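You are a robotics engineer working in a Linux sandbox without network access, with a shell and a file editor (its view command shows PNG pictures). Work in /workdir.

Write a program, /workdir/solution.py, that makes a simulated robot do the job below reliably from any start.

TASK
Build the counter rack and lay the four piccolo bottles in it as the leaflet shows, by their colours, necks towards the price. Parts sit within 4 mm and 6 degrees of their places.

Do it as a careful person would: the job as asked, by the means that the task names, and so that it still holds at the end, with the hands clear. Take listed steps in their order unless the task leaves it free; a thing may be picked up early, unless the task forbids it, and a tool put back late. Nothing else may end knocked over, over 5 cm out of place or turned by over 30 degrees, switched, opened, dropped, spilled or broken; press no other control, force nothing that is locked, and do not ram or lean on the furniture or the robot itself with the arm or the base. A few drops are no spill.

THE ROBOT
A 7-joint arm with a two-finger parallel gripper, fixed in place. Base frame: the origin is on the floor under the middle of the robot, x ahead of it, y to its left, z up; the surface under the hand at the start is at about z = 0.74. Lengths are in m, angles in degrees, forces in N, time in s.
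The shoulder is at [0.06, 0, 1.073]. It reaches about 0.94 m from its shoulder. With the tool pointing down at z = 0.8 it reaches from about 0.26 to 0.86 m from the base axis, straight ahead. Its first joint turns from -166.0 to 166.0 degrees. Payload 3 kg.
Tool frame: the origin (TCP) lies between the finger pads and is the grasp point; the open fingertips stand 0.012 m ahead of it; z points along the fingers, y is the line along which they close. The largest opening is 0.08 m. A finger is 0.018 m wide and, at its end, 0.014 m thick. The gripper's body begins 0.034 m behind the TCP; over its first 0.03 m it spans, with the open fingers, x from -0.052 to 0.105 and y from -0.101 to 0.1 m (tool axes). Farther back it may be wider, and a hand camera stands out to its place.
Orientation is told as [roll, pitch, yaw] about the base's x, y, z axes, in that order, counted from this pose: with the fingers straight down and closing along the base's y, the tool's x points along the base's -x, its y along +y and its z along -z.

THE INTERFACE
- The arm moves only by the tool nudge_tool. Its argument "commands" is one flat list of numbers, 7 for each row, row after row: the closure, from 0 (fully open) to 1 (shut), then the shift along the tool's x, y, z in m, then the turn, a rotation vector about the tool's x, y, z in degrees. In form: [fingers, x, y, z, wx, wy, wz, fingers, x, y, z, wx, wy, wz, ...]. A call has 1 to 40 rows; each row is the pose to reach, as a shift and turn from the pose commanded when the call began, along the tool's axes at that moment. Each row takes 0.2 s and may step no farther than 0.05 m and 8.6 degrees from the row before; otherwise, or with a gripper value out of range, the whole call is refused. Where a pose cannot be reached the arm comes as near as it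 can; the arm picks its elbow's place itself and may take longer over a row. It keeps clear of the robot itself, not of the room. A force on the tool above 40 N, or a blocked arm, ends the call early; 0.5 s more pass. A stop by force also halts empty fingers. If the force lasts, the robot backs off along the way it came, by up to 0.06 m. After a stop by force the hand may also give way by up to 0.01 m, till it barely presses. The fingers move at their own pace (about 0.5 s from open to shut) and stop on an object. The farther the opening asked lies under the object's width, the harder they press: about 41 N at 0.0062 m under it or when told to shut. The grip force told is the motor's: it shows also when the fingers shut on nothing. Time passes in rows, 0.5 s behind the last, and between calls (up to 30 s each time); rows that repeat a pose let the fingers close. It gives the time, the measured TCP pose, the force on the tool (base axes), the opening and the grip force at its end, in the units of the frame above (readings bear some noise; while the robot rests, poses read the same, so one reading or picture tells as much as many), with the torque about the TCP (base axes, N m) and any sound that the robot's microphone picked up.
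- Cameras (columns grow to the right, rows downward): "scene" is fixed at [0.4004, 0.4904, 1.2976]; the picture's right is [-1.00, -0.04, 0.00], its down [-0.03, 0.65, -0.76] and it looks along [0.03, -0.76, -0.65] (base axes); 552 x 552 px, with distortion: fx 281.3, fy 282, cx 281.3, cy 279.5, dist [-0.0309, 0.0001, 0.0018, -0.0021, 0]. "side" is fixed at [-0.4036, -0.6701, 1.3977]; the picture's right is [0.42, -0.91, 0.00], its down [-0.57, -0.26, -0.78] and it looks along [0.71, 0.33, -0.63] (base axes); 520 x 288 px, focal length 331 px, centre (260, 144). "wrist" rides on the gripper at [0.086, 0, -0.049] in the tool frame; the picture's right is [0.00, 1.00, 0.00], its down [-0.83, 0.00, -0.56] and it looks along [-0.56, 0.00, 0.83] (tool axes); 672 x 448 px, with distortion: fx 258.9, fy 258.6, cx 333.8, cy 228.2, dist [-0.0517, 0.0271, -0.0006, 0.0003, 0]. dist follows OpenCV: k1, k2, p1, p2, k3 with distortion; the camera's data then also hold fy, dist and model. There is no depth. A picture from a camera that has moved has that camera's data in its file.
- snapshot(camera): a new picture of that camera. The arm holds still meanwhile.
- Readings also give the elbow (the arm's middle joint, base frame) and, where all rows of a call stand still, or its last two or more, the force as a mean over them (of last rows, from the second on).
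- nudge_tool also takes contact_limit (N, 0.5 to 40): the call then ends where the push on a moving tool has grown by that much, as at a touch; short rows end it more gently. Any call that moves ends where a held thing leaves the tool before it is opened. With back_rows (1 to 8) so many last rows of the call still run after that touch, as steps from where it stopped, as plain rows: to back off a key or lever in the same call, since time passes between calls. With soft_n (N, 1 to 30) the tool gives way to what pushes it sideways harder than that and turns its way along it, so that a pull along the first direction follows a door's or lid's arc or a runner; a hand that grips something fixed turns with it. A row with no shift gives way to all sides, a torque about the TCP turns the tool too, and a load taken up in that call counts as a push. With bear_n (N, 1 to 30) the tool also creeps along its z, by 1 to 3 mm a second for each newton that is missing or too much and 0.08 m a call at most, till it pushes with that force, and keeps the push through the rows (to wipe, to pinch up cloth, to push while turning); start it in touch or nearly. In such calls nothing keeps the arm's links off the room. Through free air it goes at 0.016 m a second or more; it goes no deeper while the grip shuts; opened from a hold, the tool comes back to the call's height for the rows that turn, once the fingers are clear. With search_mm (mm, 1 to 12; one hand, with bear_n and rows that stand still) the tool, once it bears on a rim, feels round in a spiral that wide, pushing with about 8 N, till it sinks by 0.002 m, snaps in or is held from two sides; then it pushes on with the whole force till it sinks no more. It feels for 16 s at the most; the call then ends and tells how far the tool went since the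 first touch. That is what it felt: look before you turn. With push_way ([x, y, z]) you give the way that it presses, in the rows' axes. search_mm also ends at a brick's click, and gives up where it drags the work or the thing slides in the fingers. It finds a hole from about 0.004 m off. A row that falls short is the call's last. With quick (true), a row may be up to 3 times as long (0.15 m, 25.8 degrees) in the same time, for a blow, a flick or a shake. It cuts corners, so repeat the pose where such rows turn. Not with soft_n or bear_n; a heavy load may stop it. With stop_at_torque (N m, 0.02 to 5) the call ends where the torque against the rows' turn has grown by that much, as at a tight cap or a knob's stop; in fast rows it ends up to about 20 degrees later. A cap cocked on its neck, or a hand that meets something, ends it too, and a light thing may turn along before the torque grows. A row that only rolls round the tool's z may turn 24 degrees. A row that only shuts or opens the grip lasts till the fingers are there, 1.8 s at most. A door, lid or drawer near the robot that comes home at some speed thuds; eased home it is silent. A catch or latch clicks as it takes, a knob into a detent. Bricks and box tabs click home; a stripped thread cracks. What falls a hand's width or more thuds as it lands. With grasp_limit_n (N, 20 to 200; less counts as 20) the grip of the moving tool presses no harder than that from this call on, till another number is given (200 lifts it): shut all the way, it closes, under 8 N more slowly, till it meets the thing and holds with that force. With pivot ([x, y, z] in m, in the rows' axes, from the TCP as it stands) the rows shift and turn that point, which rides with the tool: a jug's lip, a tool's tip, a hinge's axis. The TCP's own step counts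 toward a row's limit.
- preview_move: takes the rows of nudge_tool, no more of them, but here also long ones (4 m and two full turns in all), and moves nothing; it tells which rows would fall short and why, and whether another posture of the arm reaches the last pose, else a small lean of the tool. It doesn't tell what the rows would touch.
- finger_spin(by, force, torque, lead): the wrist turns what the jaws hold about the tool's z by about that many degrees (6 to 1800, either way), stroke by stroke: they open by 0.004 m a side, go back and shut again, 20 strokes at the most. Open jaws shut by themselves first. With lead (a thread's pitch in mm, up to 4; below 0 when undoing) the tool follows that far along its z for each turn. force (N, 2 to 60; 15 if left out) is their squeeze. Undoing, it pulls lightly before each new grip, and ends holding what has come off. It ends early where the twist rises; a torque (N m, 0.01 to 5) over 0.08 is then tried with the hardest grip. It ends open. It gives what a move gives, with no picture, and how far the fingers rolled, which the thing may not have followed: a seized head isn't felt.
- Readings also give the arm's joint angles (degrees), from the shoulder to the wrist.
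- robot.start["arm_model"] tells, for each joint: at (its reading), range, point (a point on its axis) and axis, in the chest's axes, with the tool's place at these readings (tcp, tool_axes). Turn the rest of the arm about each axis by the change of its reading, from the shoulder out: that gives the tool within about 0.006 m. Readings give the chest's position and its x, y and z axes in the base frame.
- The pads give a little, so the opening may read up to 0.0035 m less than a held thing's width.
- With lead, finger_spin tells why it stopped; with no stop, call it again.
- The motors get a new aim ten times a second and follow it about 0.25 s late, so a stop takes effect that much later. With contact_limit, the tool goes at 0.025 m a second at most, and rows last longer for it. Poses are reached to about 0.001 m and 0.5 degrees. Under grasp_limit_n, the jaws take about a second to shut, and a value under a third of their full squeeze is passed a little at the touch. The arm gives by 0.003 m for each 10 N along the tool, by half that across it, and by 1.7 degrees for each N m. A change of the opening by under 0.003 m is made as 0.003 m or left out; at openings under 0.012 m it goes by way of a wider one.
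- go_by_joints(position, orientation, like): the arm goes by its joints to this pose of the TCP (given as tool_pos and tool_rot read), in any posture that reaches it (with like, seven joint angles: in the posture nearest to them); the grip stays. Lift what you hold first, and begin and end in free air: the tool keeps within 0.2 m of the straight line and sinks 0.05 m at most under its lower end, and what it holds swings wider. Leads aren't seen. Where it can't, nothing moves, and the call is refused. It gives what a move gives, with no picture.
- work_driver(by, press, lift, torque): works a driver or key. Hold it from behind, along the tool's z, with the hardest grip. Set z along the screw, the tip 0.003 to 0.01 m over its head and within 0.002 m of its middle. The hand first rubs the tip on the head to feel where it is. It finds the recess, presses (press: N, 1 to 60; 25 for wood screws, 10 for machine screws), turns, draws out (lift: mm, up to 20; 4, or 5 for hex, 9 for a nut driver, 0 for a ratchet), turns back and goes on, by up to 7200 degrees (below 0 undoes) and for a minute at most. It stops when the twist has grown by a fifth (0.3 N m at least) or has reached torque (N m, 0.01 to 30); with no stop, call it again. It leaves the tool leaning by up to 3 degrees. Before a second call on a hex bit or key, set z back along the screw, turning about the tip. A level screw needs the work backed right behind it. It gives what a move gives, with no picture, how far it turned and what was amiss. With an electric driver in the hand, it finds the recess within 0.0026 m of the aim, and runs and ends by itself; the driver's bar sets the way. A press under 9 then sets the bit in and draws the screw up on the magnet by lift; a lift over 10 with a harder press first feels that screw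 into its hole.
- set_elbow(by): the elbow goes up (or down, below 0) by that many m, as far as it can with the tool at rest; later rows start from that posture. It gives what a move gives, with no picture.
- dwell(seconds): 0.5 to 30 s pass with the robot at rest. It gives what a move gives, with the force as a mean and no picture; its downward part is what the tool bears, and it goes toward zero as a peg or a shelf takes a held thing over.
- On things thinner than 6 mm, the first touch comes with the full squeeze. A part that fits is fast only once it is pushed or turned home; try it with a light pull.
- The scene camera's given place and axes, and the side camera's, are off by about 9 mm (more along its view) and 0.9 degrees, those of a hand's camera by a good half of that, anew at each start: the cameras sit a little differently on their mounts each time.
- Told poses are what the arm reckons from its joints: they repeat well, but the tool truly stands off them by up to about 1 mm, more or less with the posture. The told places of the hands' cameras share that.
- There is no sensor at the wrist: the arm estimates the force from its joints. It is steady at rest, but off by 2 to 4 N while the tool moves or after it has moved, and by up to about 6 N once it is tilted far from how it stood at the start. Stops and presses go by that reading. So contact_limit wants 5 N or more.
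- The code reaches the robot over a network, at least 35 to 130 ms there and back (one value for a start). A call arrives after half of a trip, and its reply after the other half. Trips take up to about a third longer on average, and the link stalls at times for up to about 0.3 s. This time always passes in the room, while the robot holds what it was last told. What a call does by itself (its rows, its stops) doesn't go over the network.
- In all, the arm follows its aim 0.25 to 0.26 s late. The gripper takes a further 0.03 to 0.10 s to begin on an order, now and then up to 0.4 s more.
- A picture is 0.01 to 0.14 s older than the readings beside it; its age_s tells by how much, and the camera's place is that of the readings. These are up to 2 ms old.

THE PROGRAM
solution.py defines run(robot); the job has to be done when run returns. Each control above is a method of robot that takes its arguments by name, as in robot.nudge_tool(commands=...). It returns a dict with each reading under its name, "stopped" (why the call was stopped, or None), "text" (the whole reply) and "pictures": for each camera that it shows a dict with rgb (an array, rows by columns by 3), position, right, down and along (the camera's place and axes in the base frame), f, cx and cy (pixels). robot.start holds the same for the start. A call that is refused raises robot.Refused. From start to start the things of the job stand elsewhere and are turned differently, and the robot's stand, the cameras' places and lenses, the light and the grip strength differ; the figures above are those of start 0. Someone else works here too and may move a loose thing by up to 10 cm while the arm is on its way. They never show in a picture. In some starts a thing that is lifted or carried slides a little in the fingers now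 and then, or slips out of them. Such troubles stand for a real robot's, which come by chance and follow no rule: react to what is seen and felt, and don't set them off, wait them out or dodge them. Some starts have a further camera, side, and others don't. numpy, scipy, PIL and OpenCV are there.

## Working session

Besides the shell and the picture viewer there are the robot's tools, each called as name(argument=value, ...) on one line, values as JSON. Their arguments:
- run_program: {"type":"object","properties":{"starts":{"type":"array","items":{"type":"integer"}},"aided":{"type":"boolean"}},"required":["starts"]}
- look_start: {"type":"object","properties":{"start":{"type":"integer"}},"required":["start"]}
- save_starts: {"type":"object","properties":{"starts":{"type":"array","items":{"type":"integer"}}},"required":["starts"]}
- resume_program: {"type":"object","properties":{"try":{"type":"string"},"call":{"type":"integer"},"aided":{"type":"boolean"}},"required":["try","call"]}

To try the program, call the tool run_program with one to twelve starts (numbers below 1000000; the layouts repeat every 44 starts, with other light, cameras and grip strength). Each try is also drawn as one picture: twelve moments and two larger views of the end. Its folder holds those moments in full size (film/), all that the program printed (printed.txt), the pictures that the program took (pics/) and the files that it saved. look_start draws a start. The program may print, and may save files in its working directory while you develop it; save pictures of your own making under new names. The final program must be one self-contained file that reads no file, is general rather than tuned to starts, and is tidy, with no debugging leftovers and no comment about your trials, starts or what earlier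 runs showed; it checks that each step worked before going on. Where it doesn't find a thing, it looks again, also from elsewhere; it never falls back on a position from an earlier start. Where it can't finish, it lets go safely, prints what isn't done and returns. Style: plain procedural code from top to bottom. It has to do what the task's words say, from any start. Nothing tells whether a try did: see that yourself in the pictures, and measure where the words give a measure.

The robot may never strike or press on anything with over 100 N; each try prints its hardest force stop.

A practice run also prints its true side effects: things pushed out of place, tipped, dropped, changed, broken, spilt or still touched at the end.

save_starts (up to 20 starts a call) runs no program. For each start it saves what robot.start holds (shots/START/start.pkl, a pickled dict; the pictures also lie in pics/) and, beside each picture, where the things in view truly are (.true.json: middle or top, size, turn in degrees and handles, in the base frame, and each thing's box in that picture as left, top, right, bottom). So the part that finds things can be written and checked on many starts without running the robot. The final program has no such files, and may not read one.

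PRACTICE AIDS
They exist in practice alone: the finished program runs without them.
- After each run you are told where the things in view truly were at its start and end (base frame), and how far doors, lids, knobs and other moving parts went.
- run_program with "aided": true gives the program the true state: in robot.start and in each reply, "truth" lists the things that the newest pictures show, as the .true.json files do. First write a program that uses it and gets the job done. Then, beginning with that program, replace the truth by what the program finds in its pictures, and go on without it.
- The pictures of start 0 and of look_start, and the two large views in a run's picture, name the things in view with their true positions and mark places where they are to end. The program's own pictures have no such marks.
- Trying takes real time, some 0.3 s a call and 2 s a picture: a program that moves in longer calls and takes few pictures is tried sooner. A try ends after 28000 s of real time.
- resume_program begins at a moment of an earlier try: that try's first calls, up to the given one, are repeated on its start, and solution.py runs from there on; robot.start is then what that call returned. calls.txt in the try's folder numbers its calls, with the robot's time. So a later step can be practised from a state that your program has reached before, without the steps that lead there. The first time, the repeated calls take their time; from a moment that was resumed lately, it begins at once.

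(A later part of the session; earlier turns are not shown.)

```bash
cd /workdir && grep -l "robot's body" runs/*/log.txt runs/*/calls.txt 2>/dev/null | head -30; grep -h "robot's body" runs/*/log.txt | cut -c1-330 | tail -12; sed -n 205,216p runs/062_start131/calls.txt | cut -c1-300; cat tmp/devhook.py
```

```text
runs/057_start205/log.txt
runs/058_start205/log.txt
runs/062_start131/log.txt
 [421] t 825.3 4  [0.3259, -0.2604, 0.8553] [28.2, -0.4, -97.5] F [-3.2, 0.9, -0.3] w 0.0434 q [-122, 15, 52, 166, -59, -16, 84] STOP stopped in row 1: the arm was blocked (arm near the robot's body); the commanded pose is now the measured one 
  [423] t 827.4 5  [0.3261, -0.2604, 0.8553] [28.2, -0.4, -97.5] F [-1.0, 0.5, 1.0] w 0.0801 q [-122, 15, 51, 166, -60, -16, 85] STOP stopped in row 1: the arm was blocked (arm near the robot's body); the commanded pose is now the measured one 
  [425] t 828.2 5  [0.326, -0.2604, 0.8553] [28.2, -0.4, -97.5] F [-1.6, 0.4, -0.1] w 0.0801 q [-122, 15, 51, 166, -60, -16, 85] STOP stopped in row 1: the arm was blocked (arm near the robot's body); the commanded pose is now the measured one 
  [427] t 829.1 7  [0.326, -0.2604, 0.8553] [28.2, -0.4, -97.5] F [-2.4, 1.0, -0.5] w 0.0801 q [-122, 15, 51, 166, -60, -16, 85] STOP stopped in row 1: the arm was blocked (arm near the robot's body); the commanded pose is now the measured one 
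  [429] t 832.0 7  [0.3269, -0.2594, 0.8564] [28.2, -0.4, -97.4] F [-3.2, -0.2, 0.5] w 0.0801 q [-122, 15, 52, 166, -61, -16, 86] STOP stopped in row 1: the arm was blocked (arm near the robot's body); the commanded pose is now the measured one 
  [431] t 835.0 7  [0.3278, -0.2587, 0.8598] [28.2, -0.4, -97.4] F [-2.6, 2.3, 0.4] w 0.0801 q [-124, 15, 53, 165, -65, -15, 90] STOP stopped in row 1: the arm was blocked (arm near the robot's body); the commanded pose is now the measured one 
  [433] t 865.9 7  [0.3292, -0.2553, 0.863] [27.9, 0.1, -97.3] F [-0.7, 0.2, 0.6] w 0.0801 q [-128, 15, 56, 164, -72, -13, 97] STOP stopped in row 1: the arm was blocked (arm near the robot's body); the commanded pose is now the measured one 
 [1] t 825.3 4  [0.3258, -0.2604, 0.8552] [28.1, -0.4, -97.4] F [-3.2, 0.9, -0.3] w 0.0801 q [-122, 15, 52, 166, -59, -16, 84] STOP stopped in row 1: the arm was blocked (arm near the robot's body); the commanded pose is now the measured one 
   [212] t 383.9 10 {'bear_n': 12, 'push_way': [-0.1149371504928666, 0.006934993849562317, 0.9933485578068185], 'search_mm': 3} [0.3139, -0.0502, 0.8244] [-0.3, 6.8, -17.6] F [-2.3, -0.5, 4.7] w 0.0193 q [46, -19, -74, 173, -48, 27, 37] STOP stopped in row 10: the arm was blocked (arm near the robot's body); the commanded pose i
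205 372.4 s nudge_tool
206 373.3 s nudge_tool
207 374.3 s nudge_tool
208 375.3 s nudge_tool
209 376.2 s nudge_tool
210 377.2 s nudge_tool
211 378.0 s nudge_tool
212 383.9 s nudge_tool
213 385.3 s nudge_tool
214 386.8 s nudge_tool
215 388.2 s nudge_tool
216 388.3 s snapshot


import pickle as _pickle, time as _time
_log=open('log.txt','w',buffering=1); _dev=SimpleNamespace(seen=[],n=0,truth=None,calls=0,depth=0)
np.set_printoptions(suppress=True,linewidth=250,precision=2)
def log(*a): print(' '*_dev.depth,*a,file=_log)
def _ps(p): return f"({' '.join(f'{x*1000:.1f}' for x in p[:3,3])} | {' '.join(f'{x:.1f}' for x in Rotation.from_matrix(p[:3,:3]).as_euler('xyz',degrees=True))})"
def _s(x):
    if isinstance(x,np.ndarray): return _ps(x) if x.shape==(4,4) else str(x)
    if isinstance(x,SimpleNamespace):
        if hasattr(x,'light'): return 'view'
        if not hasattr(x,'kind') and not hasattr(x,'number'): return 'opt'
        if hasattr(x,'number'): return f'plan {x.cost:.1f} #{x.number} o{x.opening} {_s(x.part)} inhand{_ps(x.in_hand)}'
        return f"{x.kind}{_ps(x.pose)}"+(f' m{merit(x):+.2f}/{x.extent:.0f}' +'s'*getattr(x,'stray',0) if hasattr(x,'support') else '')
    if isinstance(x,(list,tuple)): return '['+', '.join(_s(y) for y in x[:3])+(f' ..{len(x)}]' if len(x)>3 else ']')
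    return str(x)
class _Spy:
    def __init__(s,r): s.r=r; s.start=r.start; s.Refused=r.Refused
    def __getattr__(s,name):
        def call(**kw):
            _dev.calls+=1
            r=getattr(s.r,name)(**kw)
            if r.get('truth'): _dev.truth=r['truth']
            if name=='snapshot' and r.get('truth'): _watch(r['truth'])
            if name=='snapshot':
                _dev.n+=1
                d={'pictures':r['pictures'],'truth':r.get('truth'),'lens':state.lens,'mount':state.mount,'last':{k:v for k,v in state.reading.items() if k not in('pictures','arm_model')},
                   'state':{k:getattr(state,k,None) for k in('rack','held','placed','loose','refuted','failed','holders','lanes')}}
                _pickle.dump(d,open(f'{_dev.n:03d}.pkl','wb')); log(f'[{_dev.calls}] pic',_dev.n)
            elif name=='preview_move': log(f'[{_dev.calls}] preview',r['text'])
            else:
                extra=[l for l in r['text'].split('\n') if l.split(':')[0] not in r and not l.startswith('stops so')]
                log(f'[{_dev.calls}] t',r['t'],len(kw.get('commands',[]))//7,{k:v for k,v in kw.items() if k!='commands'} or '',r['tool_pos'],r['tool_rot'],'F',r['wrist_force'],'w',r['grip_width'],'q',[round(q) for q in r['joint angles']],('STOP '+r['stopped']) if r['stopped'] else '',extra or '')
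            return r
        return call
def _trace(name,enter=True,after=None):
    f=globals().get(name)
    if f is None: return
    def g(*a,**k):
        if enter: log('>',name,*[_s(x) for x in a])
        _dev.depth+=1; t=_time.process_time()
        try: r=f(*a,**k)
        finally: _dev.depth-=1
        log('<',name,_s(r),f'cpu{_time.process_time()-t:.1f}' if enter else '',after(a,r) if after else '')
        return r
    globals()[name]=g
def _hold(a,r): return _ps(state.held.pose)
for _n in ('find_rack','pick','place','put_back','park','lower_into','roll_over','carry','right_rail','draw_clear','inspect_rack','check_place'): _trace(_n)
_trace('calibrate_on_rack',after=lambda a,r:(state.mount*[1e3,1e3,1e3,1,1,1],_ps(state.rack.pose)))
_trace('survey',after=lambda a,r:''.join('\n      '+_s(x) for x in state.loose))
for _n in ('best_fit','best_plan','line_up'): _trace(_n,False)
_trace('measure_hold',False,_hold)
_run=run
def run(robot):
    _dev.seen+=robot.start.get('truth') or []
    try: _run(_Spy(robot))
    finally:
        for n,(k,p) in sorted(state.placed.items()): log('placed',n,k,_ps(p))
        print('placed',len(state.placed),'pics',_dev.n,'cpu',round(_time.process_time()),_verdict())
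def _verdict():
    T=_dev.truth or []; P=[t for t in T if 'plinth' in t['name']]
    if not P: return ''
    R=np.linalg.inv(make_pose(np.array(P[0]['centre'])-[0,0,.027],yaw=P[0]['yaw'])); out=[]
    for k,p in STEPS:
        c=p[:3,3]+UP*{'low rail':.013,'tall rail':.019}.get(k,0)
        out.append(min([np.linalg.norm(apply(R,t['centre'])-c) for t in T if family(k) in t['name']]+[.099]))
    return 'err '+' '.join(f'{e*1000:.0f}' for e in out)
def _watch(T):
    for t in T:
        if not any(k in t['name'] for k in('rack','cradle','piccolo','parts board','leaflet')): continue
        same=[o for o in _dev.seen if o['name']==t['name']]
        d=min([np.linalg.norm(np.subtract(o['centre'],t['centre'])) for o in same]+[9])
        if d>.003 and np.linalg.norm(state.hand[:3,3]-t['centre'])>(.045 if state.held else 0): log('TRUTH',t['name'],t['centre'],t['yaw'],t['tilt'],f'{d*1000:.0f}')
        if d>.003: _dev.seen.append(t)
```

```bash
cd /workdir && sed -n 1,60p runs/062_start43/log.txt | cut -c1-170; ls runs/062_start131 | grep -v pkl; ls runs/062_start131/film
```

```text
 [1] t 1.1 3  [0.4636, 0.012, 1.0802] [0.0, 0.0, 0.0] F [1.8, -0.5, -0.2] w 0.08 q [1, -26, 0, 144, 0, 62, 2]  
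 > find_rack [[0.55 0.   0.  ], [0.39 0.39 0.  ], [ 0.39 -0.39 -0.  ]]
  [2] t 2.7 5  [0.5921, 0.0013, 1.0834] [-0.1, 20.0, 0.1] F [0.3, 1.1, -1.1] w 0.08 q [1, 9, -1, 102, 0, 89, 0]  
  [3] pic 1
  [4] t 8.5 13  [0.4188, 0.4203, 1.0852] [0.0, 20.1, 44.8] F [1.0, -1.1, 0.8] w 0.08 q [28, 14, 24, 97, -3, 90, 8]  
  [5] pic 2
  [6] t 14.3 12  [0.5002, 0.0008, 1.0844] [0.2, -0.2, 0.3] F [-0.4, -0.5, -1.1] w 0.08 q [2, -19, -1, 137, 0, 62, 0]  
  [7] t 17.4 12  [0.4192, -0.4175, 1.0841] [-0.1, 19.9, -45.1] F [-0.6, 0.3, 1.4] w 0.08 q [-25, 14, -27, 98, 4, 90, -8]  
  [8] pic 3
 < find_rack False cpu7.9 
 > find_rack [[0.42 0.   0.  ], [0.3 0.3 0. ], [ 0.3 -0.3 -0. ]]
  [9] t 23.0 12  [0.4627, 0.0017, 1.0846] [0.3, 20.1, 0.2] F [1.9, 0.2, -0.4] w 0.08 q [2, -13, -1, 128, 0, 85, 0]  
  [10] pic 4
 < find_rack True cpu2.9 
 > calibrate_on_rack
  [11] t 27.7 6  [0.454, 0.1331, 0.9656] [-0.2, 18.0, 1.5] F [1.3, 0.2, -0.5] w 0.08 q [9, -4, 8, 138, 6, 64, 12]  
  [12] pic 5
  [13] t 29.9 8  [0.4404, -0.1075, 0.97] [0.2, 11.9, 1.9] F [-0.7, -0.4, 1.0] w 0.08 q [-6, -12, -9, 146, -6, 58, -12]  
  [14] pic 6
  [15] t 32.8 11  [0.4163, 0.0143, 0.9705] [-0.1, 4.7, -68.1] F [0.9, -0.3, 0.6] w 0.08 q [-6, -24, 8, 159, 10, 47, 62]  
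  [16] pic 7
  [17] t 37.8 22  [0.3988, 0.0497, 0.9657] [0.1, 17.7, 82.9] F [1.2, -0.2, 0.4] w 0.08 q [15, -23, 0, 159, -20, 53, -54]  
  [18] t 39.3 5  [0.3956, 0.0563, 0.9651] [-0.1, 19.9, 111.5] F [-1.2, 1.2, 0.0] w 0.08 q [18, -28, -1, 164, -29, 45, -74]  
  [19] pic 8
  < best_fit rack(414.4 9.8 738.5 | -0.4 -0.3 177.1) m+0.16/786  
  < best_fit rack(416.1 10.6 740.4 | -1.1 -0.3 177.0) m+0.17/791  
  < best_fit rack(424.9 7.1 740.2 | -0.8 0.6 177.3) m+0.11/789  
  < best_fit rack(411.1 14.9 740.1 | -0.1 -0.3 177.0) m-0.22/739  
  < best_fit rack(410.2 -3.2 740.0 | 0.2 -0.3 177.0) m+0.17/772  
  < best_fit rack(414.3 9.8 738.2 | 0.4 0.5 -3.0) m-0.03/777  
  < best_fit rack(414.3 9.8 738.0 | 0.3 0.6 -3.0) m-0.03/776  
  < best_fit rack(416.0 10.7 740.2 | 1.1 0.2 -3.0) m-0.03/796  
  < best_fit rack(416.0 10.7 740.1 | 1.1 0.2 -3.0) m-0.03/797  
  < best_fit rack(422.0 7.4 741.5 | 1.0 -0.9 -2.7) m-0.16/775  
  < best_fit rack(424.8 7.0 739.3 | 0.6 -0.0 -2.7) m-0.04/764  
  < best_fit rack(411.1 4.0 739.8 | 0.8 1.0 -2.8) m-0.23/772  
  < best_fit rack(410.0 -3.3 739.5 | -0.0 0.0 -2.9) m-0.02/777  
  < best_fit rack(417.5 1.3 738.9 | 0.1 -0.0 177.5) m+0.17/786  
  < best_fit rack(417.6 2.1 738.9 | -0.5 -0.0 177.5) m+0.17/791  
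  < best_fit rack(417.8 1.9 740.1 | -0.3 0.2 177.6) m+0.11/789  
  < best_fit rack(417.5 1.7 739.3 | -0.2 0.0 177.5) m+0.17/772  
  < best_fit rack(417.6 1.3 739.0 | 0.2 0.0 177.5) m+0.17/786  
  < best_fit rack(417.6 2.1 738.9 | -0.5 0.0 177.5) m+0.17/791  
  < best_fit rack(417.8 1.9 740.2 | -0.3 0.2 177.6) m+0.11/789  
  < best_fit rack(417.5 1.7 739.3 | -0.2 0.0 177.5) m+0.17/772  
  < best_fit rack(417.6 1.3 739.0 | 0.2 -0.0 177.5) m+0.17/786  
  < best_fit rack(417.6 2.1 738.9 | -0.5 0.0 177.5) m+0.17/791  
  < best_fit rack(417.8 1.9 740.2 | -0.3 0.2 177.6) m+0.11/789  
  < best_fit rack(417.5 1.7 739.3 | -0.2 0.0 177.5) m+0.17/772  
 < calibrate_on_rack True cpu7.8 (array([-5.99,  0.37,  0.71, -0.28, -0.37, -0.6 ]), '(417.6 1.7 739.5 | -0.1 -0.0 177.5)')
 > survey
  [20] t 48.4 4  [0.3956, 0.056, 1.0837] [-0.1, 19.8, 111.4] F [1.2, 1.3, -0.7] w 0.08 q [21, -40, -1, 154, -23, 66, -82]  
  [21] t 51.5 13  [0.5646, 0.3051, 1.0842] [0.3, 20.0, 28.5] F [2.0, -0.7, -1.1] w 0.08 q [21, 20, 12, 87, -2, 93, 5]  
  [22] pic 9
  [23] t 60.5 17  [0.5687, -0.2985, 1.0858] [0.0, 19.8, -27.6] F [2.2, -0.4, 0.5] w 0.08 q [-16, 21, -18, 87, 4, 93, -6]  
  [24] pic 10
  [25] t 66.5 9  [0.6429, 0.0049, 1.0835] [0.1, 19.9, 0.4] F [0.5, 0.4, -0.2] w 0.08 q [3, 19, -3, 89, 1, 92, 0]  
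  [26] pic 11
  < best_fit pink bottle(489.4 223.8 782.0 | 84.7 -0.1 -177.8) m-0.12/228  
  < best_fit pink bottle(489.2 224.3 780.1 | 85.1 -0.1 -177.6) m-0.11/226  
calls.txt
film
film.png
log.txt
pics
printed.txt
solution.py
00_0s.png
01_28s.png
02_48s.png
03_107s.png
04_145s.png
05_172s.png
06_217s.png
07_259s.png
08_323s.png
09_406s.png
10_476s.png
11_585s.png
```

```bash
cd /workdir && sed -n 56,90p runs/062_start43/log.txt | cut -c1-150; sed -n 296,320p <(grep -vE '^\s+\[[0-9]+\] t ' runs/062_start43/log.txt) | cut -c1-150; grep -E '^\s+\[(19[6-9]|20[0-9]|21[0-9])\] t' runs/062_start131/log.txt | sed -E 's/\{[^}]*\}//' | cut -c1-200
```

```text
  [24] pic 10
  [25] t 66.5 9  [0.6429, 0.0049, 1.0835] [0.1, 19.9, 0.4] F [0.5, 0.4, -0.2] w 0.08 q [3, 19, -3, 89, 1, 92, 0]  
  [26] pic 11
  < best_fit pink bottle(489.4 223.8 782.0 | 84.7 -0.1 -177.8) m-0.12/228  
  < best_fit pink bottle(489.2 224.3 780.1 | 85.1 -0.1 -177.6) m-0.11/226  
  < best_fit pink bottle(496.2 282.0 774.8 | 89.7 -0.1 4.7) m+0.11/206  
  < best_fit pink bottle(496.2 282.0 775.0 | 89.5 -0.1 4.7) m+0.11/206  
  < best_fit pink bottle(496.3 281.9 775.3 | 89.5 -0.1 4.7) m+0.11/206  
  < best_fit pink bottle(496.2 282.0 775.0 | 89.5 -0.1 4.7) m+0.11/206  
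  < best_fit pink bottle(492.8 202.5 779.7 | 101.3 -0.1 172.0) m-0.13/219  
  < best_fit pink bottle(492.9 202.4 780.3 | 101.5 -0.2 172.1) m-0.13/219  
  < best_fit pink bottle(496.2 282.0 775.0 | 89.7 0.1 4.7) m+0.11/206  
  < best_fit pink bottle(496.2 282.0 775.0 | 89.6 0.1 4.7) m+0.11/206  
  < best_fit pink bottle(488.9 224.7 776.7 | 80.8 -0.3 -178.0) m-0.12/228  
  < best_fit pink bottle(488.7 225.0 775.6 | 81.0 -0.4 -178.0) m-0.12/228  
  < best_fit pink bottle(951.9 -110.4 796.5 | 74.6 -1.9 2.4) m-0.11/75  
  < best_fit pink bottle(952.1 -110.4 797.4 | 74.3 -1.8 2.8) m-0.11/75  
  [27] t 93.0 8  [0.6604, -0.2373, 1.0852] [-0.2, 20.4, -20.1] F [0.9, -0.4, 0.0] w 0.08 q [-13, 34, -12, 66, 5, 101, -4]  
  [28] pic 12
  < best_fit pink bottle(972.3 -357.1 773.1 | 97.4 0.0 173.6) m-0.12/107  
  < best_fit pink bottle(972.9 -356.9 772.4 | 97.5 -0.2 173.7) m-0.16/177  
  < best_fit pink bottle(954.8 -230.5 784.8 | 94.1 -0.6 -1.4) m-0.11/96  
  < best_fit pink bottle(953.6 -229.3 783.5 | 94.9 -0.6 -1.9) m-0.14/147  
  < best_fit pink bottle(935.2 -331.9 812.3 | 92.5 0.5 -180.0) m-0.10/117  
  < best_fit pink bottle(935.9 -332.4 811.6 | 92.0 0.4 179.6) m-0.14/181  
  < best_fit pink bottle(950.0 -389.1 797.7 | 88.1 0.1 -3.1) m-0.13/156  
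  < best_fit pink bottle(950.6 -389.5 796.9 | 87.6 0.2 -3.3) m-0.18/225  
  < best_fit pink bottle(963.6 -158.0 783.3 | 82.9 0.0 -11.6) m-0.07/92  
  < best_fit pink bottle(962.9 -158.0 784.2 | 82.5 0.1 -10.9) m-0.04/134  
 < survey None cpu42.4 
      green bottle(422.0 275.8 773.5 | 89.5 0.1 4.9) m+0.18/102
      green bottle(570.0 287.8 772.1 | 89.1 0.3 4.6) m+0.18/90
      pink bottle(496.2 282.0 775.0 | 89.6 0.1 4.7) m+0.11/206s
      post(586.8 -194.5 800.4 | 0.1 -0.1 0.0) m+0.16/48
      tall rail(407.7 -286.2 746.4 | -0.5 0.3 90.6) m+0.12/223
 < pick True cpu0.2 
 > place 7
   [246] pic 59
    < best_fit tall rail(420.8 59.2 881.2 | 0.1 0.3 177.5) m+0.01/209  
   < measure_hold True  (-0.5 -0.0 23.1 | -180.0 -0.1 0.1)
   < best_fit rack(418.0 1.2 739.5 | 0.1 -0.4 177.4) m+0.08/715  
   [250] pic 60
    < best_fit tall rail(420.7 58.6 857.4 | 0.2 -0.5 177.5) m-0.01/209  
   < measure_hold True  (-0.6 -0.1 23.1 | -179.9 -0.1 0.1)
   < best_fit rack(418.1 1.1 739.4 | 0.1 -0.4 177.5) m-0.01/716  
  < line_up (421.0 58.3 858.4 | -180.0 -0.5 177.6)  
  > lower_into (421.0 58.3 858.4 | -180.0 -0.5 177.6)
  < lower_into True cpu0.0 
  TRUTH tall cradle rail [0.42, 0.058, 0.855] -2.0 0 21
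  [258] pic 61
  > check_place 7 [view]
   < best_fit tall rail(421.1 58.3 835.7 | -0.1 0.2 177.7) m+0.07/343  
   < best_fit rack(417.7 1.3 739.2 | 0.1 -0.4 177.4) m+0.05/801  
  < check_place True cpu0.4 
 < place True cpu1.2 
 < best_plan None  
 > draw_clear [pink bottle(962.9 -158.0 784.2 | 82.5 0.1 -10.9) m-0.04/134s]
 < draw_clear False cpu0.0 
 < best_plan None  
 > inspect_rack
   [197] t 363.1 4  [0.5873, -0.3141, 0.9354] [0.0, 9.8, -15.8] F [-0.1, 1.1, 0.3] w 0.0193 q [-12, 26, -20, 103, 7, 62, -19]  
   [198] t 365.9 11  [0.3127, -0.051, 0.9352] [-0.5, 8.0, -17.2] F [-0.6, 1.9, -0.2] w 0.0193 q [-2, -38, -12, 174, -9, 52, 12]  
   [199] t 366.8 2  [0.3125, -0.0504, 0.9299] [-0.2, 7.6, -17.7] F [1.0, 1.5, -0.4] w 0.0193 q [9, -39, -27, 174, -20, 52, 21]  
   [201] t 369.1 6  [0.3113, -0.0498, 0.8476] [-0.2, 7.0, -17.3] F [0.6, 1.0, 0.2] w 0.0193 q [38, -29, -67, 174, -50, 37, 38]  
   [202] t 370.1 2  [0.3121, -0.0499, 0.848] [-0.4, 7.3, -17.7] F [-1.2, 1.5, 0.4] w 0.0193 q [39, -29, -67, 174, -50, 38, 39]  
   [203] t 371.0 2  [0.3121, -0.0499, 0.848] [-0.4, 7.3, -17.7] F [-1.1, 1.4, 0.4] w 0.0193 q [39, -29, -67, 174, -50, 38, 39]  
   [205] t 372.4 2  [0.3116, -0.0488, 0.8428] [-0.5, 6.6, -17.4] F [0.0, 1.8, -0.1] w 0.0193 q [40, -27, -68, 174, -50, 35, 39]  
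   [206] t 373.3 2  [0.3123, -0.0489, 0.843] [-0.3, 7.3, -17.4] F [-0.2, 2.7, 0.0] w 0.0193 q [40, -27, -69, 174, -49, 36, 38]  
   [207] t 374.3 2  [0.3118, -0.0488, 0.8429] [-0.4, 6.6, -17.9] F [-1.2, 1.4, -0.5] w 0.0193 q [40, -28, -69, 174, -51, 35, 40]  
   [208] t 375.3 8  [0.3118, -0.0488, 0.843] [-0.4, 6.6, -17.9] F [-1.1, 1.5, -0.6] w 0.0193 q [40, -28, -69, 174, -51, 35, 40]  
   [209] t 376.2 8  [0.3118, -0.0488, 0.8429] [-0.4, 6.6, -17.9] F [-1.4, 1.4, -0.5] w 0.0193 q [40, -28, -69, 174, -51, 35, 40]  
   [210] t 377.2 8  [0.3118, -0.0488, 0.843] [-0.4, 6.6, -17.9] F [-1.3, 1.4, -0.5] w 0.0193 q [40, -28, -69, 174, -51, 35, 40]  
   [211] t 378.0 10  [0.3118, -0.0488, 0.843] [-0.4, 6.6, -17.9] F [-1.4, 1.4, -0.6] w 0.0193 q [40, -28, -69, 174, -51, 35, 40]  
   [212] t 383.9 10  [0.3139, -0.0502, 0.8244] [-0.3, 6.8, -17.6] F [-2.3, -0.5, 4.7] w 0.0193 q [46, -19, -74, 173, -48, 27, 37] STOP stopped in row 10: the arm was blocked (arm near the robot's body
  [213] t 385.3 3  [0.3139, -0.0502, 0.8245] [-0.4, 6.8, -17.6] F [-1.5, 1.8, -0.7] w 0.0363 q [46, -19, -74, 173, -48, 27, 37]  
  [214] t 386.8 5  [0.3217, -0.0526, 0.8994] [-0.4, 6.7, -17.6] F [1.1, 1.8, 0.4] w 0.0363 q [32, -42, -57, 172, -45, 52, 37]  
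  [215] t 388.2 3  [0.3218, -0.0525, 0.8994] [-0.4, 6.8, -17.6] F [1.2, 1.8, 0.3] w 0.0798 q [32, -42, -57, 172, -45, 52, 37]  
  [217] t 390.7 7  [0.3223, -0.0527, 1.0994] [-0.4, 6.7, -17.6] F [-0.4, 0.7, -0.7] w 0.0798 q [33, -61, -34, 154, -26, 89, 36]  
  [218] t 392.8 0  [0.5397, -0.1083, 1.1505] [0.2, 0.3, -11.2] F [-0.9, 2.9, 0.6] w 0.0798 q [-14, -12, 2, 120, 0, 72, -2]  
  [219] t 395.6 11  [0.4702, -0.2704, 1.0499] [3.7, -0.5, -77.9] F [-0.1, 2.4, 0.8] w 0.0798 q [-28, -10, -6, 134, 2, 53, 43]  
```

View /workdir/runs/062_start131/film.png

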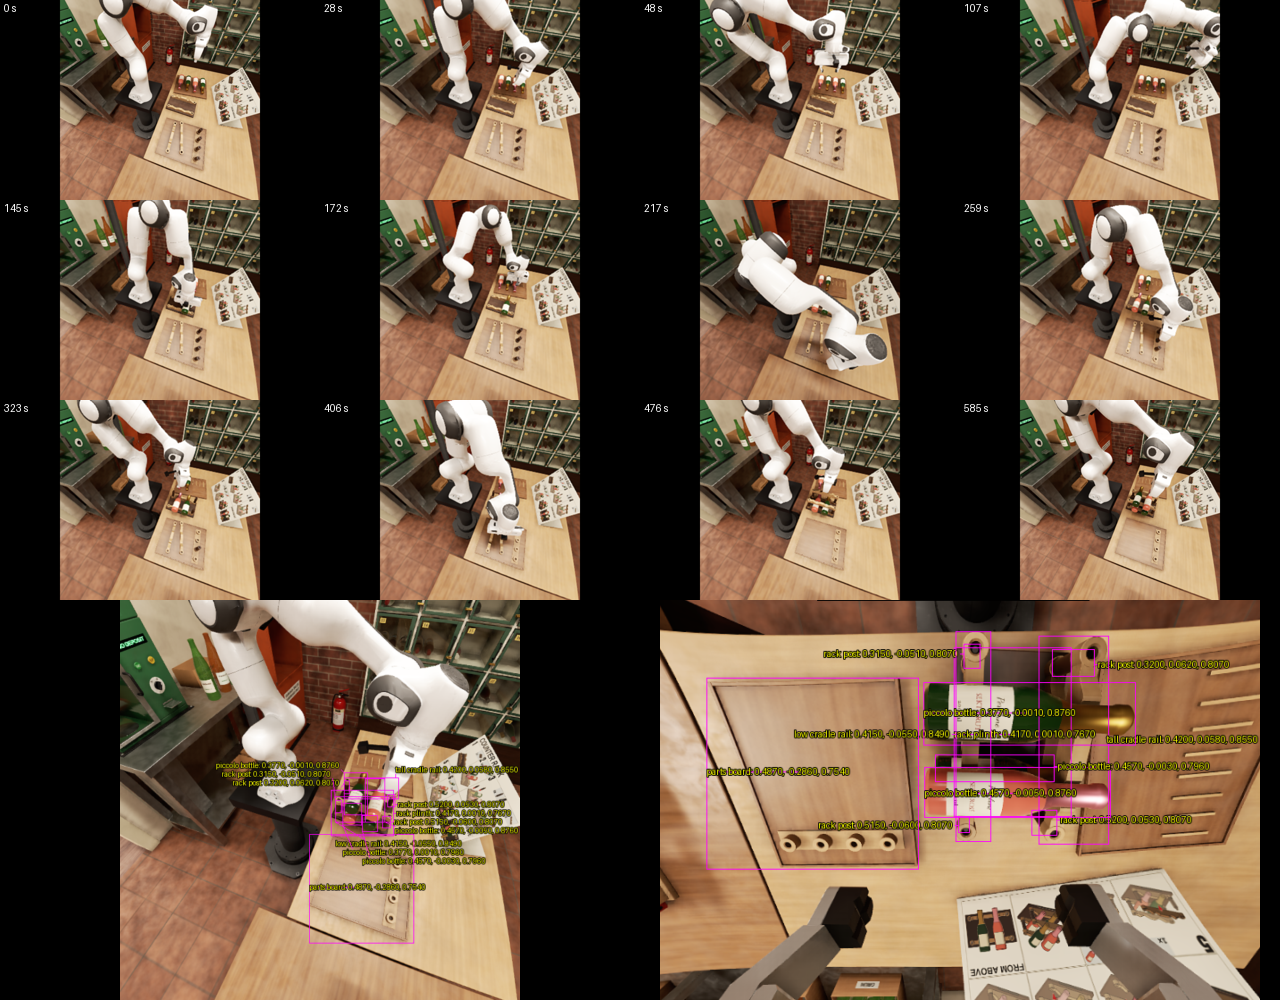

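```bash
cd /workdir && for r in 43 87 131; do echo == $r; grep -E '> pick plan|> lower_into|< lower_into' runs/062_start$r/log.txt | cut -c1-175 | grep -v '< lower_into True'; grep -oE 'q \[[^]]*\]' runs/062_start$r/log.txt | awk -F'[, ]+' '$5>=173' | wc -l; done; cat tmp/h.py
```

```text
== 43
 > pick plan 8.2 #0 o0.061 green bottle(422.0 275.8 773.5 | 89.5 0.1 4.9) m+0.18/102 inhand(20.0 0.0 0.0 | -90.0 -8.0 -90.0)
  > lower_into (457.2 -24.2 798.5 | -171.8 -1.6 87.6)
 > pick plan 6.8 #1 o0.061 pink bottle(496.2 282.0 775.0 | 89.6 0.1 4.7) m+0.11/206s inhand(20.0 0.0 0.0 | -90.0 -8.0 -90.0)
  > lower_into (376.7 -20.2 794.3 | -180.0 -0.6 87.8)
 > pick plan 3.1 #4 o0.036000000000000004 post(586.8 -194.5 800.4 | 0.1 -0.1 0.0) m+0.16/48 inhand(0.0 -0.0 17.0 | 180.0 0.0 -105.0)
  > lower_into (519.5 54.3 824.3 | 179.9 -0.4 -167.5)
 > pick plan 2.4 #2 o0.036000000000000004 post(587.2 -254.6 800.8 | -0.2 -0.5 0.0) m+0.02/45 inhand(0.0 -0.0 17.0 | 180.0 0.0 -90.0)
  > lower_into (513.8 -59.4 824.2 | 179.7 0.1 177.3)
 > pick plan 7.2 #5 o0.036000000000000004 post(588.3 -373.9 800.4 | -0.3 -0.4 0.0) m+0.05/44 inhand(-3.0 -0.0 16.7 | -170.3 -2.6 -75.2)
  > lower_into (318.5 61.2 826.3 | 179.4 -8.7 -152.7)
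 > pick plan 5.8 #3 o0.036000000000000004 post(587.7 -314.2 801.2 | -0.1 -0.1 -0.0) m+0.01/45 inhand(-3.0 0.0 16.7 | -170.3 -2.6 -75.2)
  > lower_into (314.0 -51.0 825.1 | 179.5 -7.4 177.9)
 > pick plan 3.3 #6 o0.036 low rail(473.3 -266.7 745.3 | 2.5 0.1 102.3) m+0.05/199 inhand(0.0 -0.0 17.0 | 180.0 0.0 -0.0)
  > lower_into (415.5 -55.0 851.8 | -179.5 -0.2 177.4)
 > pick plan 4.5 #7 o0.036 tall rail(407.7 -286.2 746.4 | -0.5 0.3 90.6) m+0.12/223 inhand(-0.0 -0.0 23.0 | 180.0 0.0 -0.0)
  > lower_into (421.0 58.3 858.4 | -180.0 -0.5 177.6)
 > pick plan 4.7 #8 o0.061 pink bottle(346.5 270.9 771.2 | 90.3 0.1 4.5) m+0.09/108 inhand(20.0 0.0 0.0 | -90.0 0.0 -90.0)
  > lower_into (456.8 -24.5 873.9 | 179.9 -0.3 87.5)
 > pick plan 6.3 #9 o0.061 green bottle(570.5 288.7 773.4 | 89.9 0.3 4.5) m+0.13/89 inhand(20.0 0.0 0.0 | -90.0 0.0 -90.0)
  > lower_into (376.4 -21.6 874.5 | 180.0 0.4 87.2)
17
== 87
 > pick plan 8.3 #0 o0.061 green bottle(569.7 286.7 770.5 | 89.1 0.2 4.6) m+0.16/90 inhand(20.0 -0.0 0.0 | -90.0 8.0 -90.0)
  > lower_into (455.6 -23.2 794.9 | 172.0 0.3 87.4)
 > pick plan 6.8 #1 o0.061 pink bottle(495.2 280.9 775.1 | 89.2 -0.4 5.0) m+0.10/209s inhand(20.0 0.0 0.0 | -90.0 0.0 -90.0)
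  > lower_into (374.8 -21.2 793.7 | 179.8 -0.6 87.9)
 > pick plan -0.0 #4 o0.036000000000000004 post(587.6 -314.8 797.0 | 0.4 0.4 0.0) m+0.01/106s inhand(0.0 0.0 17.0 | 180.0 0.0 -60.0)
  > lower_into (519.5 53.4 822.2 | 179.7 -0.8 -167.7)
 > pick plan -1.3 #2 o0.036000000000000004 post(588.1 -375.1 796.8 | 0.0 0.5 -0.0) m+0.05/113s inhand(0.0 0.0 17.0 | -180.0 0.0 -45.0)
  > lower_into (514.8 -60.3 822.7 | 179.9 -0.7 177.3)
 > pick plan 6.1 #5 o0.036000000000000004 post(585.5 -194.5 800.7 | 0.0 0.2 -0.0) m+0.17/49 inhand(-3.0 0.0 16.7 | -171.3 -5.0 -60.4)
  > lower_into (318.7 61.9 825.2 | 179.8 -10.2 -152.5)
 > pick plan 5.5 #3 o0.036000000000000004 post(587.1 -254.0 799.2 | -0.6 0.1 -0.0) m+0.08/56 inhand(-3.0 -0.0 16.7 | -170.3 -2.6 -75.2)
  > lower_into (313.9 -50.8 824.7 | 179.9 -7.9 178.1)
 > pick plan 3.3 #6 o0.036 low rail(471.8 -266.7 745.4 | 3.0 0.1 102.4) m+0.07/200 inhand(0.0 0.0 17.0 | 180.0 0.0 0.0)
  > lower_into (414.1 -55.5 851.3 | -179.5 -0.1 177.2)
 > pick plan 4.5 #7 o0.036 tall rail(406.1 -286.1 746.4 | -0.2 -0.1 90.6) m+0.10/225 inhand(0.0 -0.0 23.0 | 180.0 0.0 -0.0)
 > pick plan 4.9 #7 o0.036 tall rail(437.7 -295.3 746.5 | -3.7 0.4 90.9) m+0.10/200 inhand(0.0 0.0 23.0 | 180.0 0.0 -0.0)
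  > lower_into (419.2 57.9 856.0 | 179.8 -0.4 177.5)
 > pick plan 10.1 #8 o0.056999999999999995 pink bottle(352.7 268.0 769.7 | 88.9 -0.1 8.3) m-0.08/111 inhand(20.0 0.0 0.0 | -90.0 -8.0 -90.0)
  > lower_into (455.0 -24.1 868.1 | -172.0 -4.6 86.6)
 > pick plan 6.0 #9 o0.061 green bottle(422.4 273.6 772.5 | 89.4 0.1 5.0) m+0.13/103 inhand(20.0 0.0 0.0 | -90.0 0.0 -90.0)
  > lower_into (376.4 -22.1 876.0 | -179.7 0.6 87.9)
15
== 131
 > pick plan 8.9 #0 o0.061 green bottle(569.6 286.9 771.1 | 89.2 0.3 4.7) m+0.17/90 inhand(20.0 -0.0 0.0 | -90.0 8.0 -90.0)
  > lower_into (456.1 -24.1 795.2 | 171.5 0.1 87.6)
 > pick plan 10.3 #1 o0.061 pink bottle(496.0 280.5 771.0 | 89.1 0.1 4.5) m+0.13/95 inhand(20.0 0.0 6.0 | -90.0 0.0 -90.0)
  > lower_into (376.1 -20.4 798.6 | 179.3 -1.1 88.0)
 > pick plan 1.1 #4 o0.036000000000000004 post(588.4 -375.0 797.0 | 0.1 0.2 -0.1) m-0.02/113s inhand(-0.0 0.0 17.0 | -180.0 0.0 -105.0)
  > lower_into (520.0 53.9 822.8 | 179.6 -1.0 -167.3)
 > pick plan 1.8 #2 o0.036000000000000004 post(585.9 -194.8 800.8 | -0.1 0.0 -0.0) m+0.11/48 inhand(-0.0 0.0 17.0 | -180.0 0.0 -75.0)
  > lower_into (513.4 -59.9 822.5 | 179.5 0.3 177.7)
 > pick plan 6.6 #5 o0.036000000000000004 post(587.3 -254.6 798.3 | -0.6 0.1 -0.0) m+0.06/55 inhand(-3.0 0.0 16.7 | -172.9 -7.1 -45.4)
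  > lower_into (320.0 62.5 822.4 | -179.6 -9.6 -152.5)
 > pick plan 5.8 #3 o0.036000000000000004 post(586.3 -312.9 799.4 | -0.4 -0.4 -0.1) m+0.01/68 inhand(-3.0 0.0 16.7 | -170.3 -2.6 -75.2)
  > lower_into (311.9 -48.9 826.0 | -179.5 -6.9 162.4)
 > pick plan -0.7 #6 o0.036 low rail(476.4 -269.1 744.8 | -3.5 0.3 102.2) m-0.00/341s inhand(0.0 -0.0 17.0 | 180.0 0.0 -0.0)
  > lower_into (415.2 -55.2 851.2 | 180.0 -0.0 177.6)
 > pick plan 4.5 #7 o0.036 tall rail(407.8 -287.8 746.1 | -0.6 0.1 90.5) m+0.04/219 inhand(0.0 0.0 23.0 | 180.0 0.0 -0.0)
  > lower_into (419.9 58.0 857.5 | 179.8 -0.3 177.8)
 > pick plan 8.9 #8 o0.061 pink bottle(348.6 270.1 772.3 | 89.6 -0.1 5.4) m+0.01/99 inhand(20.0 -0.0 0.0 | -90.0 -8.0 -90.0)
  > lower_into (456.5 -26.6 873.3 | -171.7 0.6 87.7)
 > pick plan 6.0 #9 o0.061 green bottle(421.7 275.3 773.3 | 89.5 0.0 4.8) m+0.10/93 inhand(20.0 -0.0 0.0 | -90.0 0.0 -90.0)
  > lower_into (376.3 -21.3 874.7 | -179.9 -0.6 87.8)
21
import sys,glob,pickle,time,types,os
import numpy as np,cv2
S=types.ModuleType('S')
exec(compile(''.join(open(f).read() for f in sorted(glob.glob('/workdir/src/[a-y]_*.py'))),'S','exec'),S.__dict__)
globals().update({k:v for k,v in S.__dict__.items() if not k.startswith('__')})
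def hand_from(pic):
    A=np.array([pic['right'],pic['down'],pic['along']]).T; B=np.array([[0,1,0],[-.8269,0,-.5623],[-.5623,0,.8269]]).T
    H=np.eye(4); H[:3,:3]=Rotation.from_matrix(A@B.T).as_matrix(); H[:3,3]=pic['position']-H[:3,:3]@[.0849,0.0006,-.0492]; return H
def ld(f):
    r=pickle.load(open(glob.glob(f+'*.pkl' if not f.endswith('.pkl') else f)[0],'rb')); pic=r['pictures']['wrist']; L=r.get('last')
    H=make_pose(L['tool_pos'],*L['tool_rot'])@FINGERS_DOWN if L else hand_from(pic)
    state.lens=r['lens'] if 'lens' in r else np.linalg.inv(H)@told_pose(pic); v=make_view(pic,H,L['grip_width'] if L else .08); v.rgb=pic['rgb']; v.name=f
    v.truth=[t for t in (r.get('truth') or (L or {}).get('truth') or []) if any(k in t['name'] for k in('rack','cradle','piccolo'))]
    return v
def true_things(v):
    out=[]; b=iter(['green','pink','pink','green'])
    for t in v.truth:
        c=np.array(t['centre']); n=t['name']
        if 'plinth' in n: k,p='rack',make_pose(c-[0,0,.027],yaw=t['yaw'])
        elif 'post' in n: k,p='post',make_pose(c)
        elif 'rail' in n: k=n.replace('cradle ',''); p=make_pose(c-[0,0,t['size'][2]/2],yaw=t['yaw'])
        else: k,p=next(b)+' bottle',make_pose(c,pitch=90,yaw=t['yaw']-90)
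        out.append(SimpleNamespace(kind=k,pose=p,tilt=t['tilt']))
    return out
def draw(v,things,sc=2,screens=(),im=None):
    if im is None: im=cv2.resize(v.rgb[:,:,::-1],None,fx=sc,fy=sc,interpolation=cv2.INTER_CUBIC)
    for t in things:
        p,n,w=outline(v,t.kind,t.pose,list(screens)+faces_of([o for o in things if o is not t]))
        for q in project(v,apply(t.pose,p)): cv2.circle(im,tuple(int(x) for x in np.rint(((q+.5)*sc-.5)*8)),5,(255,255,0),-1,cv2.LINE_AA,3)
    return im
np.set_printoptions(suppress=True,linewidth=200,precision=3)
state.mount=np.zeros(6)
```

```bash
cd /workdir && ls shots | wc -l && python - <<'E'
import json,glob,numpy as np,os
rows={}
for d in sorted(glob.glob('shots/*')):
    n=int(os.path.basename(d)); T=[]
    for f in glob.glob(d+'/pics/*.true.json'):
        j=json.load(open(f)); j=j if isinstance(j,list) else j.get('things',j)
        for t in j:
            c=t.get('centre') or t.get('middle')
            if c and not any(o['name']==t['name'] and np.allclose(o['c'],c,atol=.003) for o in T): T.append({'name':t['name'],'c':c})
    rows[n]=T
for n,T in sorted(rows.items()):
    P=[t for t in T if 'plinth' in t['name']]
    if not P: print(n,'no plinth',[t['name'] for t in T]); continue
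    pol=lambda c:(np.hypot(*c[:2]),np.degrees(np.arctan2(c[1],c[0])))
    r,a=pol(P[0]['c']); s=f'{n:3d} rack {r:.2f} {a:4.0f} |'
    for k in('piccolo','post','rail','leaflet'):
        L=np.array([pol(t['c']) for t in T if k in t['name']]).reshape(-1,2)
        if len(L): s+=f' {k}({len(L)}) {L[:,0].min():.2f}-{L[:,0].max():.2f} {L[:,1].min()-a:4.0f}..{L[:,1].max()-a:4.0f} |'
    print(s)
E
```

```text
32
  0 rack 0.48  -43 | piccolo(4) 0.52-0.70   30..  43 | post(4) 0.62-0.70  -38.. -25 | rail(2) 0.50-0.58  -41.. -36 |
  1 rack 0.62   53 | piccolo(4) 0.65-0.82   18..  29 | post(4) 0.74-0.80  -32.. -20 | rail(2) 0.60-0.72  -32.. -27 |
  2 rack 0.61   45 | piccolo(4) 0.56-0.76   25..  33 | post(4) 0.71-0.78  -31.. -18 | rail(2) 0.58-0.66  -32.. -30 | leaflet(1) 0.89-0.89    2..   2 |
  3 rack 0.67   40 | piccolo(4) 0.58-0.78   22..  30 | post(4) 0.79-0.86  -25.. -14 | rail(2) 0.66-0.74  -26.. -23 |
  4 rack 0.57   49 | piccolo(4) 0.60-0.76   23..  35 | post(4) 0.68-0.76  -31.. -18 | rail(2) 0.56-0.62  -34.. -28 |
  5 rack 0.56   44 | piccolo(4) 0.57-0.77   24..  32 | post(4) 0.69-0.77  -31.. -18 | rail(2) 0.57-0.64  -34.. -28 |
  6 rack 0.59   42 | piccolo(4) 0.57-0.78   23..  30 | post(4) 0.77-0.84  -27.. -15 | rail(2) 0.64-0.72  -28.. -24 |
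  7 rack 0.53   11 | piccolo(4) 0.64-0.81   26..  37 | post(4) 0.65-0.69  -39.. -24 | rail(2) 0.49-0.58  -36.. -33 |
  8 rack 0.51   49 | piccolo(4) 0.55-0.73   28..  40 | post(4) 0.70-0.77  -38.. -25 | rail(2) 0.57-0.65  -39.. -35 |
  9 rack 0.61   44 | piccolo(4) 0.56-0.76   25..  34 | post(4) 0.71-0.79  -32.. -20 | rail(2) 0.59-0.67  -33.. -30 | leaflet(1) 0.90-0.90   -7..  -7 |
 10 rack 0.55   49 | piccolo(4) 0.59-0.77   22..  32 | post(4) 0.73-0.80  -32.. -19 | rail(2) 0.59-0.67  -33.. -29 |
 11 rack 0.50   43 | piccolo(4) 0.52-0.73   31..  39 | post(4) 0.66-0.78  -33.. -22 | rail(2) 0.59-0.62  -39.. -35 |
 12 rack 0.50   53 | piccolo(4) 0.59-0.74   23..  37 | post(4) 0.66-0.70  -39.. -24 | rail(2) 0.50-0.59  -36.. -34 |
 13 rack 0.57   50 | piccolo(4) 0.60-0.79   22..  32 | post(4) 0.69-0.75  -34.. -20 | rail(2) 0.55-0.63  -34.. -30 |
 14 rack 0.58   40 | piccolo(4) 0.55-0.76   32..  40 | post(4) 0.76-0.84  -28.. -17 | rail(2) 0.62-0.72  -29.. -26 |
 15 rack 0.54   47 | piccolo(4) 0.52-0.72   27..  36 | post(4) 0.67-0.74  -37.. -23 | rail(2) 0.54-0.62  -38.. -34 |
 16 rack 0.57   43 | piccolo(4) 0.57-0.75   27..  39 | post(4) 0.71-0.81  -32.. -21 | rail(2) 0.62-0.69  -36.. -31 |
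 17 rack 0.51   51 | piccolo(4) 0.58-0.76   27..  38 | post(4) 0.67-0.72  -38.. -24 | rail(2) 0.52-0.61  -38.. -34 |
 18 rack 0.51   13 | piccolo(4) 0.58-0.77   21..  32 | post(4) 0.63-0.69  -36.. -21 | rail(2) 0.49-0.57  -37.. -32 |
 19 rack 0.50   48 | piccolo(4) 0.51-0.69   22..  35 | post(4) 0.66-0.70  -34.. -19 | rail(2) 0.50-0.60  -32.. -28 |
 20 rack 0.51   47 | piccolo(4) 0.53-0.73   28..  36 | post(4) 0.65-0.76  -33.. -21 | rail(2) 0.58-0.65  -38.. -29 |
 21 rack 0.64   37 | piccolo(4) 0.60-0.80   28..  34 | post(4) 0.78-0.86  -26.. -15 | rail(2) 0.66-0.73  -29.. -22 |
 22 rack 0.50  -38 | piccolo(4) 0.53-0.70   25..  38 | post(4) 0.59-0.66  -39.. -24 | rail(2) 0.46-0.57  -42.. -33 | leaflet(1) 0.78-0.78   -9..  -9 |
 23 rack 0.58   48 | piccolo(4) 0.60-0.79   25..  35 | post(4) 0.71-0.77  -33.. -20 | rail(2) 0.57-0.65  -34.. -30 |
 24 rack 0.57   46 | piccolo(4) 0.57-0.78   25..  33 | post(4) 0.71-0.81  -36.. -25 | rail(2) 0.62-0.69  -40.. -35 |
 25 rack 0.53   41 | piccolo(4) 0.49-0.68   26..  38 | post(4) 0.70-0.77  -33.. -20 | rail(2) 0.60-0.65  -33.. -30 |
 26 rack 0.63   46 | piccolo(4) 0.65-0.83   26..  35 | post(4) 0.76-0.83  -30.. -17 | rail(2) 0.63-0.71  -30.. -26 |
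 27 rack 0.56   45 | piccolo(4) 0.58-0.76   22..  34 | post(4) 0.69-0.77  -33.. -21 | rail(2) 0.58-0.65  -36.. -31 |
 28 rack 0.62    7 | piccolo(4) 0.67-0.85   22..  31 | post(4) 0.72-0.79  -32.. -20 | rail(2) 0.58-0.67  -36.. -29 |
 29 rack 0.48    5 | piccolo(4) 0.57-0.72   30..  45 | post(4) 0.63-0.68  -39.. -24 | rail(2) 0.47-0.57  -37.. -35 |
 30 rack 0.54   44 | piccolo(4) 0.50-0.69   27..  37 | post(4) 0.68-0.75  -34.. -21 | rail(2) 0.55-0.63  -35.. -31 |
 31 rack 0.53   38 | piccolo(4) 0.47-0.68   27..  33 | post(4) 0.69-0.77  -28.. -15 | rail(2) 0.52-0.57  -33.. -31 | leaflet(1) 0.87-0.87    8..   8 |
```

```bash
cd /workdir && cp -r src tmp/src_v062 && python - <<'E'
import sys; sys.path.insert(0,'tmp')
from sub import *
sub('src/e_plan.py',"""    cost += max(stretch(hand) - 0.695, 0) * 150 + max(0.22 - stretch(backed(hand, 0.075)), 0) * 300
""","""    cost += max(stretch(hand) - 0.695, 0) * 150 + max(0.225 - min(stretch(hand), stretch(backed(hand, 0.075))), 0) * 300
""")
sub('src/d_world.py',"""    if merit(found) < -0.2 or not others:
""","""    if merit(found) < -0.2 or not others or np.hypot(*found.pose[:2, 3]) > REACH:
""")
sub('src/c_motion.py',"""OPEN = 0.08
""","""REACH = 0.92
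OPEN = 0.08
""")
sub('src/d_world.py',"""    spots = [] if first is None else [apply(make_pose(yaw=turn), first) for turn in (0, 14, -14)]
    spots += [reach * level(bearing + turn) for reach, turn in
              ((0.6, 28), (0.6, -28), (0.6, 0), (0.7, -20), (0.7, 20), (0.5, 50), (0.4, 0), (0.5, -50))]
""","""    usual = min(np.hypot(*state.rack.pose[:2, 3]) + 0.09, 0.6)
    spots = [] if first is None else [apply(make_pose(yaw=turn), first) for turn in (0, 14, -14)]
    spots += [reach * level(bearing + turn) for reach, turn in
              ((usual, 28), (usual, -28), (usual, 0), (0.7, -20), (0.7, 20), (0.5, 50), (0.4, 0), (0.5, -50))]
""")
E
awk 'length>125' src/*.py; ./build.sh tmp/devhook.py
```

```text
1516 solution.py
```

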